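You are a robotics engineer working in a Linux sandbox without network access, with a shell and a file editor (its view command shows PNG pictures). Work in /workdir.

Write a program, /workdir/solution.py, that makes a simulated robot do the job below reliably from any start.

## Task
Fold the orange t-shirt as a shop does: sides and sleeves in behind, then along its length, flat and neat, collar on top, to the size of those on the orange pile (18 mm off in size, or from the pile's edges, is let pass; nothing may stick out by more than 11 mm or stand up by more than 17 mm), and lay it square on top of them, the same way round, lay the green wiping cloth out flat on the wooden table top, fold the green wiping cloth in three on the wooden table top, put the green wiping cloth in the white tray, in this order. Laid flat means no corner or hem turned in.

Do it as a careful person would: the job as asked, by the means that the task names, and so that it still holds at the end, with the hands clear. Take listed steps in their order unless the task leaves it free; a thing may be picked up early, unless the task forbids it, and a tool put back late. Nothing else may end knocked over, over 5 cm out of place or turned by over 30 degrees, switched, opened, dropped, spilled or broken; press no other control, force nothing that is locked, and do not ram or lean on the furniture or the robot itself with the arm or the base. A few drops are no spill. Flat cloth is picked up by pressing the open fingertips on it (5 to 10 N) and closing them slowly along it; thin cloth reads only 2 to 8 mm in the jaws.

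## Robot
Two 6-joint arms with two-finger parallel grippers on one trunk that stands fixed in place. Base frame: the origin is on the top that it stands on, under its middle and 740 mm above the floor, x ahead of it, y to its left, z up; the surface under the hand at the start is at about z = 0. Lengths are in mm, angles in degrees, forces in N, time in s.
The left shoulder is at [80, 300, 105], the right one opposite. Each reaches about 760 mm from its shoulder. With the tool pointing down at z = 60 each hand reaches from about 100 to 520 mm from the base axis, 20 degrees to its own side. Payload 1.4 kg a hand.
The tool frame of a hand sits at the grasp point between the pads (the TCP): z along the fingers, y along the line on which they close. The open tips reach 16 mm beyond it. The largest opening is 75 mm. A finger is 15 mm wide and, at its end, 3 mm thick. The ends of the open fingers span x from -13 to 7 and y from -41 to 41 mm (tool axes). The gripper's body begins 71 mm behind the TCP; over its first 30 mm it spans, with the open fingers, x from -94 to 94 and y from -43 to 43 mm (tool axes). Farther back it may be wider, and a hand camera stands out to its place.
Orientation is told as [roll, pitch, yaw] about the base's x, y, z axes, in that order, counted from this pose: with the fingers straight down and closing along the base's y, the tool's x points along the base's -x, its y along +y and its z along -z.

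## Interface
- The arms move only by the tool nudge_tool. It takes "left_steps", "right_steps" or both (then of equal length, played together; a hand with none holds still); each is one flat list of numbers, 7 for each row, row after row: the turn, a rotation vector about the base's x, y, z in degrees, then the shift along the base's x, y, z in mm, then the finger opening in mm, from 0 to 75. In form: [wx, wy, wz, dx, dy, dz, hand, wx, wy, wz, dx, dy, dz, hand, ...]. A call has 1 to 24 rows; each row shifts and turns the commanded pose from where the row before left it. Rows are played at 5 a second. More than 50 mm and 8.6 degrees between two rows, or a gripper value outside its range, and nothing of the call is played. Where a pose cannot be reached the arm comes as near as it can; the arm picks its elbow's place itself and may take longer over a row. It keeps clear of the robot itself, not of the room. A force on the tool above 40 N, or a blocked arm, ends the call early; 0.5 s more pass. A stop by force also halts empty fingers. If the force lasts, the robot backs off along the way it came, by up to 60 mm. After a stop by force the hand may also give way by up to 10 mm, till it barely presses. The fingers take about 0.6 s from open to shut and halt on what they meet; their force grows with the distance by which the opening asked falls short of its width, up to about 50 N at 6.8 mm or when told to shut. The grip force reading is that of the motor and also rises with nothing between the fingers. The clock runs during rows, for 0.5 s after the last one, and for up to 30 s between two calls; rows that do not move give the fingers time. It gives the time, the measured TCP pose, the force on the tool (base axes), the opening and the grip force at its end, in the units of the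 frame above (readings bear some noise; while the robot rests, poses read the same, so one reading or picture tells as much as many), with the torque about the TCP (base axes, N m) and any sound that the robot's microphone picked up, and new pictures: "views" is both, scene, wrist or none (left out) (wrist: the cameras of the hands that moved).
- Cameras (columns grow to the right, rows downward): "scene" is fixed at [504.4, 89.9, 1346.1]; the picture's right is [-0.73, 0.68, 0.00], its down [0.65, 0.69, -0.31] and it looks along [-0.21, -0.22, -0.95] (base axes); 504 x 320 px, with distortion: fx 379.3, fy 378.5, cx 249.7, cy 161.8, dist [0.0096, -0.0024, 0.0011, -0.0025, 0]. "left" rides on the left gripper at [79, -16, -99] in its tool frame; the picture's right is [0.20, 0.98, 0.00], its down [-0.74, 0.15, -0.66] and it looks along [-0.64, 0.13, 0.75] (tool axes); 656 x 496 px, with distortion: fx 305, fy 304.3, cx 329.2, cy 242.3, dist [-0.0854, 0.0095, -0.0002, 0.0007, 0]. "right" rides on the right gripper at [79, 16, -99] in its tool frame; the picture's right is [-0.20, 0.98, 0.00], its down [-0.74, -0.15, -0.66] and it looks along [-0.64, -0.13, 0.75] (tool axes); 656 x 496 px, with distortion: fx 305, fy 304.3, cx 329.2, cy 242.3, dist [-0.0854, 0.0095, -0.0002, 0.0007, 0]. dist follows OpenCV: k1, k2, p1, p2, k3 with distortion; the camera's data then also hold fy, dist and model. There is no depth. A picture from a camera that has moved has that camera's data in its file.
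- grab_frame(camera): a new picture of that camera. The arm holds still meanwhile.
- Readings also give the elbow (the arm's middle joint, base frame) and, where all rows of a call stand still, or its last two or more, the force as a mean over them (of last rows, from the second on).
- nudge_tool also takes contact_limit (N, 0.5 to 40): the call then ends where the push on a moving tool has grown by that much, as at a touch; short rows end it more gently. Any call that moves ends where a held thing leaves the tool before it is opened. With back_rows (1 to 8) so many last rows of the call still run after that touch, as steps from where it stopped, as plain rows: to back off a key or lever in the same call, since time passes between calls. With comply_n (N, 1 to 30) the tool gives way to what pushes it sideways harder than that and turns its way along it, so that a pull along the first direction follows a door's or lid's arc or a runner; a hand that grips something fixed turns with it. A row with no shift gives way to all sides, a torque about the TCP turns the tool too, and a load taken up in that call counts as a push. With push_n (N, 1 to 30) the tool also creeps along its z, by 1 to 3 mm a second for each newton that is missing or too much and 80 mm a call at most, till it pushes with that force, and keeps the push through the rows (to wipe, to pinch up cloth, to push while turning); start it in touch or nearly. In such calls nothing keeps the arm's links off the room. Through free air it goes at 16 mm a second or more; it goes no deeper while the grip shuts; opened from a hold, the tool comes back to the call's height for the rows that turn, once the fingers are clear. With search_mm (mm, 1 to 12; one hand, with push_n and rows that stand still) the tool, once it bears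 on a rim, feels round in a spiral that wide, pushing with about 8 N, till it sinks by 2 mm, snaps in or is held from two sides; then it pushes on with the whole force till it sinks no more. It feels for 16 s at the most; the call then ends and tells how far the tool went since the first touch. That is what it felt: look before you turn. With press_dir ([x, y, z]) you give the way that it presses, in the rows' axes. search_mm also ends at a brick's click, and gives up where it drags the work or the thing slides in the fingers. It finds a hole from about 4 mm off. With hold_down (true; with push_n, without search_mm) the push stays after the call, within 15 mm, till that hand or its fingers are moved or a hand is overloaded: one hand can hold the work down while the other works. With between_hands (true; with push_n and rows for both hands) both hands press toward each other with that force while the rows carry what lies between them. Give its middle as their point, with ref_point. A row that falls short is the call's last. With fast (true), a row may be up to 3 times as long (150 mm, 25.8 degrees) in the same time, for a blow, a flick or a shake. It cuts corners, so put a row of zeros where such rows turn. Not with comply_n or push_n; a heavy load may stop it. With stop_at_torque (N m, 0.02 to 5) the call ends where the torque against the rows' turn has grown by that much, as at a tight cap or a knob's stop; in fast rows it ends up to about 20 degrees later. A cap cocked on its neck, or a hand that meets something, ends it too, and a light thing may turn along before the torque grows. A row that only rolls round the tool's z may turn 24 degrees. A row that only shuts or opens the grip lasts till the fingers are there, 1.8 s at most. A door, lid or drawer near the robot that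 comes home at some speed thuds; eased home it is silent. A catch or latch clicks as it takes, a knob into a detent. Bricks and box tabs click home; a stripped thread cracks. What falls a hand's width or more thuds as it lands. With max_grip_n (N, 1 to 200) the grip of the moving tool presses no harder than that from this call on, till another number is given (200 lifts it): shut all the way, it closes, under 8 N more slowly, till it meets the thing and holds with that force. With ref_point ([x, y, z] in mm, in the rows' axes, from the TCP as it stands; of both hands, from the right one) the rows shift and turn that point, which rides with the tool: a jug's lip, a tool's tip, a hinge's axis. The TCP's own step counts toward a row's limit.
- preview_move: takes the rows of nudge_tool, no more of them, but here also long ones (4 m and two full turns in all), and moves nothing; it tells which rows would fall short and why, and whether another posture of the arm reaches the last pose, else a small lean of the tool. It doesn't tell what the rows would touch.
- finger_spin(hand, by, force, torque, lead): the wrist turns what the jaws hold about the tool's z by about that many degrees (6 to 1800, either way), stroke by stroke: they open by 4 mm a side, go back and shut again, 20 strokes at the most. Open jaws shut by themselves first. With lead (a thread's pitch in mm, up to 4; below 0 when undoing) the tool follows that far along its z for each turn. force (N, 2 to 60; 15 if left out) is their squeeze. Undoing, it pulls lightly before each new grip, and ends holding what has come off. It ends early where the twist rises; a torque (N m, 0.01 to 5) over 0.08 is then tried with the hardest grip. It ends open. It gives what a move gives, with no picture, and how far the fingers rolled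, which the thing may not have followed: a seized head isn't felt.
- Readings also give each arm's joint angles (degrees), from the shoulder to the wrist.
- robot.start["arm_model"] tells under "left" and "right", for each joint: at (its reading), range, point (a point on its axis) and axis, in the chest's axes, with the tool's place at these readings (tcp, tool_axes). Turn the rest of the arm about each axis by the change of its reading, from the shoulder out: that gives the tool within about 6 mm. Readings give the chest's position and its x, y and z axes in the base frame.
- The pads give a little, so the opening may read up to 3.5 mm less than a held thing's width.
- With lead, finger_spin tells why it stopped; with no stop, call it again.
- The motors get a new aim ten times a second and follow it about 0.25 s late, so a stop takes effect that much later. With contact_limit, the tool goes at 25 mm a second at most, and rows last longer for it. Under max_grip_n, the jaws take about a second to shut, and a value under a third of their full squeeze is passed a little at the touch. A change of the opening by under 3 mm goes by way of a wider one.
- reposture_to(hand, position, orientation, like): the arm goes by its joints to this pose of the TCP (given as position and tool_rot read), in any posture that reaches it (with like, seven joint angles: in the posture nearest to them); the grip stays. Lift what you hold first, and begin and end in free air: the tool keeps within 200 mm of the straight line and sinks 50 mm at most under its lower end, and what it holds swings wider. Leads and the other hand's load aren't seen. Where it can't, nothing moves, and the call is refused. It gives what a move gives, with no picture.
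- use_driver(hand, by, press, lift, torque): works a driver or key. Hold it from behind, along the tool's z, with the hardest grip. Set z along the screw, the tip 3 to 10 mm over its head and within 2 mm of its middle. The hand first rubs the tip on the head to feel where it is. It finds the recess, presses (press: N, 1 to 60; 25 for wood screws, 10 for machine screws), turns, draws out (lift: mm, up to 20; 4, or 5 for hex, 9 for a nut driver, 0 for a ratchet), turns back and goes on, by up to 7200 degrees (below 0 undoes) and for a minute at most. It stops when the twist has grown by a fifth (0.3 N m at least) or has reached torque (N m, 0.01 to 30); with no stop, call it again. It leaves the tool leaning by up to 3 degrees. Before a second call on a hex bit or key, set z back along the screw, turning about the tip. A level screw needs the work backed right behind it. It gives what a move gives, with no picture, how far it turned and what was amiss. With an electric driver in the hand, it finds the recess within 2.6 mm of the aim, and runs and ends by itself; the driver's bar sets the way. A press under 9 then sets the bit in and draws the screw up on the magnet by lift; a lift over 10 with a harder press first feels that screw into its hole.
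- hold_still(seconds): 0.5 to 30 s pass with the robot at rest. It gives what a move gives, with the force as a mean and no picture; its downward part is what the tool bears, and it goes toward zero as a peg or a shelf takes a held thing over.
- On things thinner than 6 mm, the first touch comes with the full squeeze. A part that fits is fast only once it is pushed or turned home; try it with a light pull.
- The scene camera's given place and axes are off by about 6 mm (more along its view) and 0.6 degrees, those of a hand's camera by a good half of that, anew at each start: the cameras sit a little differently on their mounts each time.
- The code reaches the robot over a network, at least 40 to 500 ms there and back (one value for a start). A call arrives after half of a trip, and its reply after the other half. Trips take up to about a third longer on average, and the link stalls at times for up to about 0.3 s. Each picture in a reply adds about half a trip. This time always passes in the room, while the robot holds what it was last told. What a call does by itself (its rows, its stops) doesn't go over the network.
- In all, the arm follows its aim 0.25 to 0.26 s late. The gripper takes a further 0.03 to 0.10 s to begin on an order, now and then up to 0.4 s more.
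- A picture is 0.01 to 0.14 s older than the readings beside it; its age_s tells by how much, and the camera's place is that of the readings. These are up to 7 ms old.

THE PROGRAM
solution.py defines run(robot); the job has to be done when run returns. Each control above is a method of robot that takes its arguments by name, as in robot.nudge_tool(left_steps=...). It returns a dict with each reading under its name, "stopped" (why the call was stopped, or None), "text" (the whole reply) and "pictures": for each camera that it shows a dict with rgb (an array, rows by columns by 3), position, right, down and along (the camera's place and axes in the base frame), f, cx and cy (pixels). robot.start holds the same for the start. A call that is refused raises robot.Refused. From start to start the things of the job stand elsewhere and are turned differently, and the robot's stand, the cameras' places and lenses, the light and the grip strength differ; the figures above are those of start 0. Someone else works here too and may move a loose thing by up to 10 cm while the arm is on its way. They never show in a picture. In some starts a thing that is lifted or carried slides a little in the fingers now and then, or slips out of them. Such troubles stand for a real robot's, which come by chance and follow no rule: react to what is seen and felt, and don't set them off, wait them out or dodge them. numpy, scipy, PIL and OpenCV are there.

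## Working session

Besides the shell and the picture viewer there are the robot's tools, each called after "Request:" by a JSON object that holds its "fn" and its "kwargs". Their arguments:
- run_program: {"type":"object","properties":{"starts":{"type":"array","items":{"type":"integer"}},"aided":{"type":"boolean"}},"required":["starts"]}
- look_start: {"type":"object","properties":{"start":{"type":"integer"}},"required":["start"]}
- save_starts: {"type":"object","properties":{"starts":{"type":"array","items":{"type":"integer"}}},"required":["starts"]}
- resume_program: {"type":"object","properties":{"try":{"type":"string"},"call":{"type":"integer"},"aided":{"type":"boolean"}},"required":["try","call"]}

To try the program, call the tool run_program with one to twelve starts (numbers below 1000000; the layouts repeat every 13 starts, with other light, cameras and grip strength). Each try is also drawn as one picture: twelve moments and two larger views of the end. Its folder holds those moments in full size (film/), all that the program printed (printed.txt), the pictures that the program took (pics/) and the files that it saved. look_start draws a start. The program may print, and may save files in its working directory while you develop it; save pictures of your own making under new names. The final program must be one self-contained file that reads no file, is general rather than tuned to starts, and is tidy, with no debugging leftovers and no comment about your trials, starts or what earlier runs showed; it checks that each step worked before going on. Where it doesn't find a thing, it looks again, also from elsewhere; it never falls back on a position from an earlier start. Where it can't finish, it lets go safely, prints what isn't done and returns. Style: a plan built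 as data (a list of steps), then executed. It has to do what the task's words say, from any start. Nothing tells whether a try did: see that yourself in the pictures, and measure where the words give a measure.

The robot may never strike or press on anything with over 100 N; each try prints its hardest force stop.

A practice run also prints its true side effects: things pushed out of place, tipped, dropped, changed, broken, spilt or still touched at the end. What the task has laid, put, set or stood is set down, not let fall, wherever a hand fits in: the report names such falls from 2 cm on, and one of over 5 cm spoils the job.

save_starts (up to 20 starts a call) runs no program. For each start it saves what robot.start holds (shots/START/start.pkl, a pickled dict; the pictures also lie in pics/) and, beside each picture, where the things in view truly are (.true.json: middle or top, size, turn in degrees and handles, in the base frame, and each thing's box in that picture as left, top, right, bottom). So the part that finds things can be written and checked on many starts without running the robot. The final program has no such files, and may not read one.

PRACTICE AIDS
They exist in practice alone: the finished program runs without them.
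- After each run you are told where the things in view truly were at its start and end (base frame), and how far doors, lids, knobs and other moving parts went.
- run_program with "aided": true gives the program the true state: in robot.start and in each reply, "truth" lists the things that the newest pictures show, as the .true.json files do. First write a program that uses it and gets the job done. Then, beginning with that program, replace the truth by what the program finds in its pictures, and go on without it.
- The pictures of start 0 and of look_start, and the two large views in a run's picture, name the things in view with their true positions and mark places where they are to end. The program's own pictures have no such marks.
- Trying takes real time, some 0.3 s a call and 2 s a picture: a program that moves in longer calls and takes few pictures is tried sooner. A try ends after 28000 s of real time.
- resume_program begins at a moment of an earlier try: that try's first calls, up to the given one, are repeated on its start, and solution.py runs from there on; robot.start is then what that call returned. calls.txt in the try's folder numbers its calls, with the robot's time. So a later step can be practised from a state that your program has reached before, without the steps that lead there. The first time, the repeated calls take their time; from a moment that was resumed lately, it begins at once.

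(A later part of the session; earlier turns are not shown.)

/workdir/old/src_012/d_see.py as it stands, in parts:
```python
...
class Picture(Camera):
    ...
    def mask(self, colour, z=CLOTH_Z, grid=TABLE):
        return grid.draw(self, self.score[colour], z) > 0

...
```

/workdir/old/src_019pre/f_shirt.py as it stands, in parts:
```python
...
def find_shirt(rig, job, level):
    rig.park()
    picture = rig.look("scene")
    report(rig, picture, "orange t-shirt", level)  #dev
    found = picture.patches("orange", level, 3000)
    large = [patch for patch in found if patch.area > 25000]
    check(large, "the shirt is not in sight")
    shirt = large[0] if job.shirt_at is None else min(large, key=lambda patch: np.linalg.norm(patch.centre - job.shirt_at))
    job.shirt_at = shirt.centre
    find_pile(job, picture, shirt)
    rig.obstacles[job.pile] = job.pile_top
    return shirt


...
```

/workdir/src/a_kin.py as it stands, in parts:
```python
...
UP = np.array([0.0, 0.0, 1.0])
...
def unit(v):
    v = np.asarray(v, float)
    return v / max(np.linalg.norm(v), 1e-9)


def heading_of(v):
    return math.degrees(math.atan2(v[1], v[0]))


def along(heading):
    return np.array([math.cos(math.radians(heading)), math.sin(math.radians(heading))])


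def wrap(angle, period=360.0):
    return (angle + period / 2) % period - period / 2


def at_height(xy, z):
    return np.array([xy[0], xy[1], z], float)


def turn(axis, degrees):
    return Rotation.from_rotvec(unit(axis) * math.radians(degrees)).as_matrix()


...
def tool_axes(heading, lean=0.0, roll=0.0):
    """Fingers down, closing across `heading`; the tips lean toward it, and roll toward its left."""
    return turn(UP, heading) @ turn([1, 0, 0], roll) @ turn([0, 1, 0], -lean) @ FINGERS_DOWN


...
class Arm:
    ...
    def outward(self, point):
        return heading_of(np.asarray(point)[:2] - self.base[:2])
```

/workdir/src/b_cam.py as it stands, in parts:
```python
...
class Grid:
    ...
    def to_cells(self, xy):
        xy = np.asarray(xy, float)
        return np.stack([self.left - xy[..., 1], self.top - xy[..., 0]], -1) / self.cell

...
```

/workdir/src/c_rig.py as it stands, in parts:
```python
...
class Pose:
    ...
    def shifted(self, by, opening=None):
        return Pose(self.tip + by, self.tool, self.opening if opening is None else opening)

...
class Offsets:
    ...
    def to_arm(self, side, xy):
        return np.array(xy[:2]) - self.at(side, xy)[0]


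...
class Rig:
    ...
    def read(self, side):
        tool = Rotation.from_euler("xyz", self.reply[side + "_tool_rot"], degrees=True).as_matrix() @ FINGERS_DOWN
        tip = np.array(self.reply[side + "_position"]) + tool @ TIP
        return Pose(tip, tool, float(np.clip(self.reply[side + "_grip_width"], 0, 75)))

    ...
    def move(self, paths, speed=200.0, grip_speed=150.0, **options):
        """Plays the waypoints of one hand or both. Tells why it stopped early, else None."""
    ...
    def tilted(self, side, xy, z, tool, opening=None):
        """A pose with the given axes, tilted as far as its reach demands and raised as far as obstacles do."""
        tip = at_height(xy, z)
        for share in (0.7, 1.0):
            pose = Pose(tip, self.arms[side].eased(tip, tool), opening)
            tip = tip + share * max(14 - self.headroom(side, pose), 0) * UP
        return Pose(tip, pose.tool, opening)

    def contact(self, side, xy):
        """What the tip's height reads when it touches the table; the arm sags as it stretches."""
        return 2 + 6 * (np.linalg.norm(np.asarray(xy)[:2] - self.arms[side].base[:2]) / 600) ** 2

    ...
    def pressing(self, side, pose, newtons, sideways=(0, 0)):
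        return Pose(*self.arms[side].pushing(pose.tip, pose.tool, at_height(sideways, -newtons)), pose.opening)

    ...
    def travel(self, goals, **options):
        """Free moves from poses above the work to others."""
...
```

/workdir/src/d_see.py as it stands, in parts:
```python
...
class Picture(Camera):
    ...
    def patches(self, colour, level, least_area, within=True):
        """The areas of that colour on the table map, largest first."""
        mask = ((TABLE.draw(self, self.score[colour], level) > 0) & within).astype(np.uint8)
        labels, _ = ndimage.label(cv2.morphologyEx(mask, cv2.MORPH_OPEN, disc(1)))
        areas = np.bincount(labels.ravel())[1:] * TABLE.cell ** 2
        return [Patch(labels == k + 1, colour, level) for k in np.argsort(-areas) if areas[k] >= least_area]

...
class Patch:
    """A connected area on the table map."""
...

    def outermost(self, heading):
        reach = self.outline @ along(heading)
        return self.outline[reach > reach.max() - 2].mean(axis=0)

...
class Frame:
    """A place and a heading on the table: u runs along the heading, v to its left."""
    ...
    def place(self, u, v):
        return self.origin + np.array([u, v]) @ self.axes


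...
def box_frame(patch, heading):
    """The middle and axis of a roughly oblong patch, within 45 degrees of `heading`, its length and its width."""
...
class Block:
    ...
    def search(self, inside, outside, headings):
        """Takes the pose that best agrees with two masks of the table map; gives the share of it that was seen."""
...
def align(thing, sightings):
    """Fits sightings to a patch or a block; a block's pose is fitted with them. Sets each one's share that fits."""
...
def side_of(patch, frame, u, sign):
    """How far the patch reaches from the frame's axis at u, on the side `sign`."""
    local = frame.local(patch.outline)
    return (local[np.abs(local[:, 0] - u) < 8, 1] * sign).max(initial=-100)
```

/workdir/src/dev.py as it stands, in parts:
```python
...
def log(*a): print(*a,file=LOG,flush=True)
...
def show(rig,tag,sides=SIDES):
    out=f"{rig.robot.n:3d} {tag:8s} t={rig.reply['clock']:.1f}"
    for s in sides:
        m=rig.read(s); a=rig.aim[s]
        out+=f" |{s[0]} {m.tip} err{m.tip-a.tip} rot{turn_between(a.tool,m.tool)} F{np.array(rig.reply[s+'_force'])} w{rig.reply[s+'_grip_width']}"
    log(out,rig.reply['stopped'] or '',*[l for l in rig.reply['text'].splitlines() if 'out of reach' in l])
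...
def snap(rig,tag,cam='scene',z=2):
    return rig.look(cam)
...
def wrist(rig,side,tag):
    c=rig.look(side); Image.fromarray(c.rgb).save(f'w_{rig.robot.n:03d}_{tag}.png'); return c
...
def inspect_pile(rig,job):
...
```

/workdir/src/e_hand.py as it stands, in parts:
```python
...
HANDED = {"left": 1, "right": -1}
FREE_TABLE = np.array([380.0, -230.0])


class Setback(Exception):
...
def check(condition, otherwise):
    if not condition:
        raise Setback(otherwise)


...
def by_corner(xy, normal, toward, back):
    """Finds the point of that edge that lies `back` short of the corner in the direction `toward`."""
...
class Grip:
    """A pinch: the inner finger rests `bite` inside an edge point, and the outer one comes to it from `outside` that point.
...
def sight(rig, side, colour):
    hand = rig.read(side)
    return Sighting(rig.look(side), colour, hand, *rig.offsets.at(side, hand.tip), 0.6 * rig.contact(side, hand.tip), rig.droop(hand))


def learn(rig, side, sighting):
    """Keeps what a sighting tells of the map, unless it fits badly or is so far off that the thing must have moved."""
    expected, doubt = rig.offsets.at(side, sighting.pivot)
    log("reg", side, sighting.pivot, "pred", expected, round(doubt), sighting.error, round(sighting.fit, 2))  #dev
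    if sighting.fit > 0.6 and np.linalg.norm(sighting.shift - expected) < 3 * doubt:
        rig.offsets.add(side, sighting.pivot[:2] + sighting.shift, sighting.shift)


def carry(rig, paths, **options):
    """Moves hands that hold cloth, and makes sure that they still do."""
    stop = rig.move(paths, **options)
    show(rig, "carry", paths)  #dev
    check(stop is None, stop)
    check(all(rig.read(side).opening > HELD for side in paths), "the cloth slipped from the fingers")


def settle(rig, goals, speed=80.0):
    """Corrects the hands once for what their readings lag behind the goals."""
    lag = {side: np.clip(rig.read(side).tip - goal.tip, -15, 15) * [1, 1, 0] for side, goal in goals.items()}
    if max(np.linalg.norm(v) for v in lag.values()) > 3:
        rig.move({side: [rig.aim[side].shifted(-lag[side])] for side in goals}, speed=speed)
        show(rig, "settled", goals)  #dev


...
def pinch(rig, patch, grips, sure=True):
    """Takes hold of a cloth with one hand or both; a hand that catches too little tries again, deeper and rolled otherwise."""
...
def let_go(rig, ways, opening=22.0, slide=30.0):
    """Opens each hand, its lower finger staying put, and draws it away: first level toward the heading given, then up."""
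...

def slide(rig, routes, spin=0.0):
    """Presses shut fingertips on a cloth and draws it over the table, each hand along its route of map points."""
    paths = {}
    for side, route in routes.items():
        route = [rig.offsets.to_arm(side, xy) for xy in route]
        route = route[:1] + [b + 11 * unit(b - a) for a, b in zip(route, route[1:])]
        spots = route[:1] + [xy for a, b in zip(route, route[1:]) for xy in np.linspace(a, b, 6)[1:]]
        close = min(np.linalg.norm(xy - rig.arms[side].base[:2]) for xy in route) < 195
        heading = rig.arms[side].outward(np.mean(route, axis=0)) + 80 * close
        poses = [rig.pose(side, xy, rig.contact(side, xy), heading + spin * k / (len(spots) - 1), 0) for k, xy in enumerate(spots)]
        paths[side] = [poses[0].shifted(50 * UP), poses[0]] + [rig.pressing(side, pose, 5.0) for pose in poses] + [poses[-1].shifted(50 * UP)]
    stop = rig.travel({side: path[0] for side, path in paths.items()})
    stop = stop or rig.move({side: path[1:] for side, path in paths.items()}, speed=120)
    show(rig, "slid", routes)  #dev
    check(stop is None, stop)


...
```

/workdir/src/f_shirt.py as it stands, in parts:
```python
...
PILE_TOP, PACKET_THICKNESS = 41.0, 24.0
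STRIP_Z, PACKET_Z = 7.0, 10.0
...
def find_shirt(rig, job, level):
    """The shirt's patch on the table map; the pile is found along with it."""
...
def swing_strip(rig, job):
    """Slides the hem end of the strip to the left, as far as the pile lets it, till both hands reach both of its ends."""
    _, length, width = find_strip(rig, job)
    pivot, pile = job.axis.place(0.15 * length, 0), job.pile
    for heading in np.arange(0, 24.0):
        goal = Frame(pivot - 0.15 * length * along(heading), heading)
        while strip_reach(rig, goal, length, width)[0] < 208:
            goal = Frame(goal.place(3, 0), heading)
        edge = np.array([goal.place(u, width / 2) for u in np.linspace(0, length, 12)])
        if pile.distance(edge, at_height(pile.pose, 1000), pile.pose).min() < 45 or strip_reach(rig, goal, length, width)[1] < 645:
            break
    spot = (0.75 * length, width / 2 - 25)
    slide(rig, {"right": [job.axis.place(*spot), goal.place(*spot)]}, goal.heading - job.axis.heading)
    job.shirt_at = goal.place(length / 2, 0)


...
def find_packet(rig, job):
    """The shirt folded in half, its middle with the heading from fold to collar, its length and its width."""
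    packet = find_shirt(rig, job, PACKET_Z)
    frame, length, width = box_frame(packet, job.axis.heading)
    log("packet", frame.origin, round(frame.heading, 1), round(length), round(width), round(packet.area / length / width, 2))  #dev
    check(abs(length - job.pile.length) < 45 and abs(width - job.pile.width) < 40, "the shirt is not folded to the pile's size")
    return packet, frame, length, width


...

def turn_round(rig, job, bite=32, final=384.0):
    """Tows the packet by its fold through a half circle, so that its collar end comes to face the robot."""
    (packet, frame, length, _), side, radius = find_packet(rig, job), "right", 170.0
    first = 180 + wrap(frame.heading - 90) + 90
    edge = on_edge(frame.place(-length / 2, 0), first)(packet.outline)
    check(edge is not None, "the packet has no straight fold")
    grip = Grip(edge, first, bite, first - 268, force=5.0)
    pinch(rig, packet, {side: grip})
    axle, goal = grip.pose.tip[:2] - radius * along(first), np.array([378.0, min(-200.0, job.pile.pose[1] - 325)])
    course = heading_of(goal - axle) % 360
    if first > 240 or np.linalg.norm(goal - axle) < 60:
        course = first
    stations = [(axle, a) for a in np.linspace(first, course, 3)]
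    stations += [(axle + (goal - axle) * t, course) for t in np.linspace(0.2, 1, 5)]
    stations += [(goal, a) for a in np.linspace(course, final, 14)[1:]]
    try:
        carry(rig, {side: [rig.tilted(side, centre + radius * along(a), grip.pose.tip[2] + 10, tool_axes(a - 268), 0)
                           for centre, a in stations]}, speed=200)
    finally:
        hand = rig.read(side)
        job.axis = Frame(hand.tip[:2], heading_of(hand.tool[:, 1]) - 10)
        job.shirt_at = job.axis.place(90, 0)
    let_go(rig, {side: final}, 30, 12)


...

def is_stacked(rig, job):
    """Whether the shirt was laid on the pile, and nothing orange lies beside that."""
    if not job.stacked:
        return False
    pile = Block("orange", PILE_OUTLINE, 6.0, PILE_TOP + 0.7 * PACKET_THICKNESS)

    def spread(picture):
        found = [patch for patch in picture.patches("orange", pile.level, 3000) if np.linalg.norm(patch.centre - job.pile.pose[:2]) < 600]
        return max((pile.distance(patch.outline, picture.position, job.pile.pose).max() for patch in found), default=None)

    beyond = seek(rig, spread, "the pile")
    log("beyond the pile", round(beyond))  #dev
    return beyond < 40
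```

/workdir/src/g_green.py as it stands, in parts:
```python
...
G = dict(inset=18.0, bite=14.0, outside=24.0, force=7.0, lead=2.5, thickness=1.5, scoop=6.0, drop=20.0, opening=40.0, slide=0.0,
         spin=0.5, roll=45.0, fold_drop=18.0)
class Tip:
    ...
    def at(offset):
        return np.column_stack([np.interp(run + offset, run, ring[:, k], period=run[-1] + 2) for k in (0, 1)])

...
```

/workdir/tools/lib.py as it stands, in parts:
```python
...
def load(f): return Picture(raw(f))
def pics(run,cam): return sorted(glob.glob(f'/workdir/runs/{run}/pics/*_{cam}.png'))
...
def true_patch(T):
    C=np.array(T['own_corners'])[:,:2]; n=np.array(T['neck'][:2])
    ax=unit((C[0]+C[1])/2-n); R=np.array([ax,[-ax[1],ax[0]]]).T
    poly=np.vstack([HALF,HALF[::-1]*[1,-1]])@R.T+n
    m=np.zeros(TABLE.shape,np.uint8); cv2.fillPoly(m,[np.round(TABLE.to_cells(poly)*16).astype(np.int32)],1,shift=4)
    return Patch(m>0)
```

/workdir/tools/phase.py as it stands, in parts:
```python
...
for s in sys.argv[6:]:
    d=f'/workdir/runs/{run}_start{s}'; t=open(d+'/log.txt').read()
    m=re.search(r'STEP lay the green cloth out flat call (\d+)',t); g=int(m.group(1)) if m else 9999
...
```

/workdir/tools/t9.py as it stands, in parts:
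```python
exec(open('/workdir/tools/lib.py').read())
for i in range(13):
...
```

View /workdir/v/a.png

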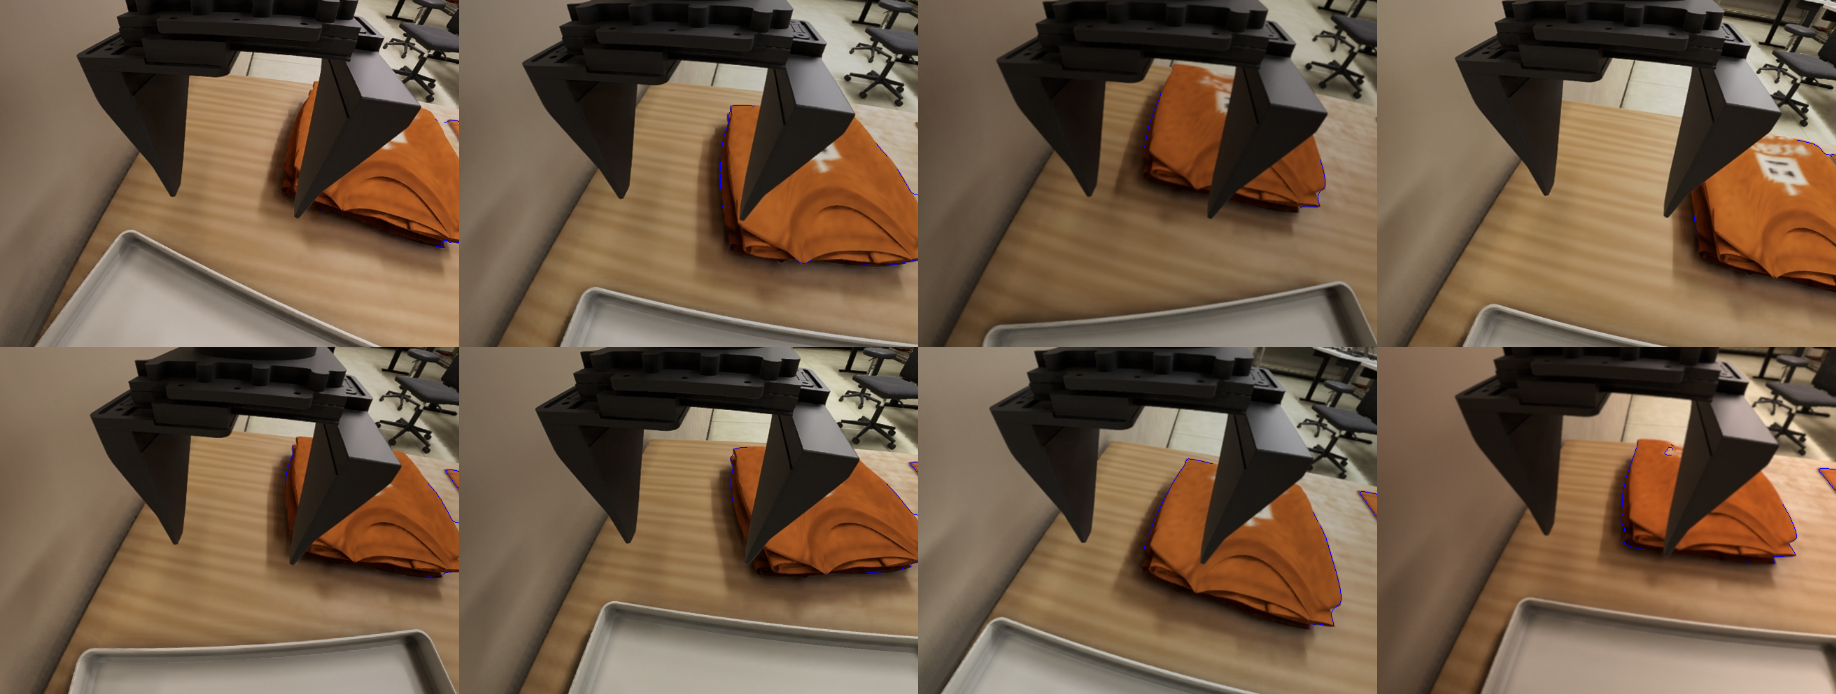

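```bash
cd /workdir; cp -r src old/src_019; python - <<'E'
import re
def cut(text,start,end=None):
    a=text.index(start); b=len(text) if end is None else text.index(end,a)
    return text[:a],text[b:]
p='src/e_hand.py'; t=open(p).read()
head,_=cut(t,'def slide(rig')
t=head+'''def slide(rig, side, stations, speed):
    """Presses shut fingertips on a cloth and draws it over the table, through stations of a map point and a heading."""
    spots = [(rig.offsets.to_arm(side, xy), heading) for xy, heading in stations]
    poses = [rig.tilted(side, xy, rig.contact(side, xy), tool_axes(heading), 0) for xy, heading in spots]
    stop = rig.travel({side: poses[0].shifted(55 * UP)})
    stop = stop or rig.move({side: [poses[0]] + [rig.pressing(side, pose, G["slide_force"]) for pose in poses] + [poses[-1].shifted(55 * UP)]}, speed=speed)
    show(rig, "slid", [side])  #dev
    check(stop is None, stop)


def held_tool(side, heading, spin=0.0, tilt=0.0):
    """A hand on a side edge, turned about the upright by `spin` and leaning outward by `tilt`."""
    return turn(at_height(along(heading), 0), -HANDED[side] * tilt) @ tool_axes(heading + spin)


def pitched(tool, heading, degrees):
    """The axes with the fingertips swung toward a heading."""
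    return turn(at_height(along(heading + 90), 0), -degrees) @ tool


class Berth:
    """Where a folded cloth is to lie: on a block at the height `top`. The grippers' bodies keep above the height `rim`."""

    def __init__(self, block, top, rim):
        self.block, self.top, self.rim, self.shifts = block, top, rim, {}

    def pose(self, rig, side, u, v, z, tool):
        """A pose whose place and axes are given in the block's frame."""
        xy, tool = self.block.frame.place(u, v), turn(UP, self.block.frame.heading) @ tool
        shift = rig.offsets.at(side, xy)[0] + self.shifts.get(side, 0)
        return rig.tilted(side, xy - shift, self.top + z + rig.contact(side, xy), tool, 0)

    def survey(self, rig):
        """The left hand looks at the block from above."""
        stop = rig.travel({"left": self.pose(rig, "left", 0, -35, 135, tool_axes(-90, -18))})
        show(rig, "survey")  #dev
        check(stop is None, stop)
        sighting, before = sight(rig, "left", self.block.colour), self.block.pose
        align(self.block, [sighting])
        log("block", before, self.block.pose, [(t["centre"], t["yaw"]) for t in rig.reply.get("truth", []) if t["name"].startswith(("folded", "white"))])  #dev
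        check(sighting.fit > 0.5 and np.linalg.norm((self.block.pose - before)[:2]) < 45, "the place for the cloth is not where it was seen")
        learn(rig, "left", sighting)
        self.shifts["left"] = sighting.shift - rig.offsets.at("left", self.block.pose)[0]


def hand_over(rig, grips, frame, length, berth, drag, drop, twist=0.0, pitch=45.0, tension=6.0):
    """Lifts a folded cloth by its far end till it hangs, sets its free end on the berth's near side and draws it out from there.

    The right hand turns by `twist` at the last, which keeps its camera off the berth.
    """
    local = {side: frame.local(grip.jaws) + [0, tension * HANDED[side]] for side, grip in grips.items()}
    tools = {side: turn(UP, -frame.heading) @ grip.pose.tool for side, grip in grips.items()}
    hang = length / 2 + np.mean([at[0] for at in local.values()])
    log("jaws", local, "hang", round(hang))  #dev

    def lifted(side, share, z):
        start = grips[side].pose
        xy = start.tip[:2] + [-0.6 * hang * share ** 2, tension * HANDED[side]] @ frame.axes
        return rig.tilted(side, xy, z, pitched(start.tool, frame.heading, pitch * min(1.5 * share, 1)), 0)

    def laid(side, short, z):
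        late = np.clip((120 - z) / 90, 0, 1)
        tool = turn(UP, twist * late * (side == "right")) @ pitched(tools[side], 0, pitch * (1 - late))
        return berth.pose(rig, side, local[side][0] - short, local[side][1], z, tool)

    carry(rig, {side: [lifted(side, share, 15 + share * hang) for share in (0.12, 0.3, 0.5, 0.75, 1)]
                + [lifted(side, 1, berth.rim + hang + 30)] for side in grips}, speed=170)
    snap(rig, "hang"); [wrist(rig, s, "hang") for s in grips if SEE]  #dev
    rig.obstacles[berth.block] = berth.rim
    carry(rig, {side: [laid(side, hang + drag, hang + berth.rim - berth.top + 25)] for side in grips}, speed=200)
    path = [(hang + drag, hang + 8), *np.linspace((hang, hang - 12), (40, drop + 18), 7), (14, drop + 4), (0, drop)]
    carry(rig, {side: [laid(side, short, z) for short, z in path] for side in grips}, speed=130)
    settle(rig, {side: laid(side, 0, drop) for side in grips})
    snap(rig, "laid", z=berth.top); [wrist(rig, s, "laid") for s in grips if SEE]  #dev
'''
t=t.replace('FREE_TABLE = np.array([380.0, -230.0])\n','FREE_TABLE = np.array([380.0, -230.0])\nG = dict(slide_force=5.0)\n')
open(p,'w').write(t)

p='src/f_shirt.py'; t=open(p).read()
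a,b=cut(t,'    spot = (0.75 * length','    job.shirt_at = goal.place(length / 2, 0)')
t=a+'''    start, end = (frame.place(0.75 * length, width / 2 - 25) for frame in (job.axis, goal))
    heading, way = rig.arms["right"].outward((start + end) / 2), end - start + 11 * unit(end - start)
    slide(rig, "right", [(start + way * t, heading + (goal.heading - job.axis.heading) * t) for t in np.linspace(0, 1, 6)], 120)
'''+b
t=t.replace('''    packet = find_shirt(rig, job, PACKET_Z)
''','''    packet = find_shirt(rig, job, PACKET_Z).hull()
''')
a,b=cut(t,'def turn_round','def is_stacked')
t=a+'''def turn_round(rig, job, inside=28, final=384.0):
    """Presses on the packet's fold and tows it through a half circle, so that its collar end comes to face the robot."""
    (_, frame, length, _), radius = find_packet(rig, job), 170.0
    first = 180 + wrap(frame.heading - 90) + 90
    axle, goal = frame.place(inside + radius - length / 2, 0), np.array([378.0, min(-205.0, job.pile.pose[1] - 340)])
    course = heading_of(goal - axle) % 360
    if first > 240 or np.linalg.norm(goal - axle) < 60:
        course = first
    stations = [(axle, a) for a in np.linspace(first, course, 3)]
    stations += [(axle + (goal - axle) * t, course) for t in np.linspace(0.2, 1, 5)]
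    stations += [(goal, a) for a in np.linspace(course, final, 14)[1:]]
    try:
        slide(rig, "right", [(centre + radius * along(a), a - 268) for centre, a in stations], 200)
    finally:
        hand = rig.read("right")
        job.axis = Frame(hand.tip[:2], heading_of(hand.tool[:, 1]) - 10)
        job.shirt_at = job.axis.place(90, 0)


PINCHES = {"side": (90, 25, 22, 12), "diag": (50, 5, 30, 10), "skew": (125, 42, 27, 17)}


def stack(rig, job, kinds=("side", "side"), thickness=8, scoop=28, lead=2.0, twist=0.0, pitch=45.0, drag=30, drop=14, tension=6,
          release=(30, 25)):
    """Both hands lift the packet by the corners of its fold and draw it out on the pile."""
    packet, frame, length, width = find_packet(rig, job)
    frame, grips = Frame(frame.origin, frame.heading + 180), {}
    berth = Berth(job.pile, PILE_TOP, PILE_TOP + PACKET_THICKNESS / 2)
    berth.survey(rig)
    for side, sign in HANDED.items():
        angle, back, bite, outside = PINCHES[kinds[side == "right"]]
        edge, normal = frame.place(length / 2 - back, sign * side_of(packet, frame, length / 2 - 35, sign)), frame.heading + angle * sign
        grips[side] = Grip(edge, normal, bite, normal - 90 * sign, by_corner(edge, frame.heading + 90 * sign, frame.heading, back),
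                           outside=outside, thickness=thickness, scoop=scoop, lead=lead, least=2.5)
    pinch(rig, packet, grips)
    hand_over(rig, grips, frame, length, berth, drag, drop, twist, pitch, tension)
    let_go(rig, {"left": job.pile.frame.heading + 90, "right": job.pile.frame.heading - 120}, *release)
    job.stacked = True
    inspect_pile(rig, job)  #dev


'''+b
open(p,'w').write(t)

p='src/d_see.py'; t=open(p).read()
t=t.replace('''    def outermost(self, heading):''','''    def hull(self):
        """The patch with its notches filled."""
        cells = cv2.convexHull(np.round(self.grid.to_cells(self.outline)).astype(np.int32))
        return Patch(cv2.fillConvexPoly(np.zeros(self.mask.shape, np.uint8), cells, 1) > 0, self.colour, self.level, self.grid)

    def outermost(self, heading):''')
open(p,'w').write(t)
E
cat > /tmp/pk2.py <<'E'
exec(open('/workdir/tools/lib.py').read())
import re
sys.path.insert(0,'/tmp'); import pk
for s in range(12):
    d,L,P=pk.pics('019',s); t=open(d+'/log.txt').read()
    n0=int(re.search(r'STEP turn.*call (\d+)',t).group(1))
    for n in [n for n in P if n>=n0 and P[n][0]['kw']['camera']=='scene'][:2]:
        pic=load(P[n][1]); T=[x for x in P[n][0]['truth'] if x['name']=='orange t-shirt'][0]
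        pa=min(pic.patches('orange',10,30000),key=lambda p:np.linalg.norm(p.centre-T['centre'][:2]))
        C=np.array(T['own_corners'])[:2,:2]; h=wrap(heading_of(C[0]-C[1])-90,180)
        f,l,w=box_frame(pa.hull(),h); f0,l0,w0=box_frame(pa,h)
        print(s,n,'true',round(h),'hull',round(f.heading),round(l),round(w),'raw',round(f0.heading),round(l0),round(w0))
E
python /tmp/pk2.py
```

```text
0 53 true 10 hull 11 243 221 raw 11 242 218
0 64 true 8 hull 11 251 217 raw 11 251 215
1 65 true 7 hull 10 238 214 raw 10 238 210
1 76 true 17 hull 21 247 210 raw 22 247 207
2 53 true 3 hull 6 249 214 raw 6 248 212
2 64 true 8 hull 12 254 212 raw 13 254 210
3 53 true 8 hull 8 244 225 raw 9 244 182
3 61 true 8 hull 9 245 223 raw 10 245 220
4 50 true 7 hull 10 241 226 raw 10 240 223
4 61 true 9 hull 14 249 222 raw 27 278 201
5 50 true 19 hull 23 240 227 raw 23 240 223
5 61 true -9 hull -9 252 208 raw -9 251 205
6 50 true 17 hull 20 247 220 raw 21 248 183
6 61 true -4 hull -2 255 206 raw -2 254 203
7 53 true 18 hull 15 243 215 raw 16 241 212
7 64 true 16 hull 16 246 212 raw 16 244 210
8 53 true 6 hull 6 235 220 raw -9 267 196
8 65 true 26 hull 29 243 213 raw 29 242 210
9 53 true 0 hull 2 237 216 raw 0 236 179
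9 58 true 0 hull 1 237 217 raw 0 236 179
10 53 true 18 hull 20 245 220 raw 20 242 180
10 61 true 18 hull 20 244 220 raw 20 243 181
11 53 true 16 hull 19 241 221 raw 19 240 218
11 64 true 16 hull 20 244 216 raw 20 243 214
```

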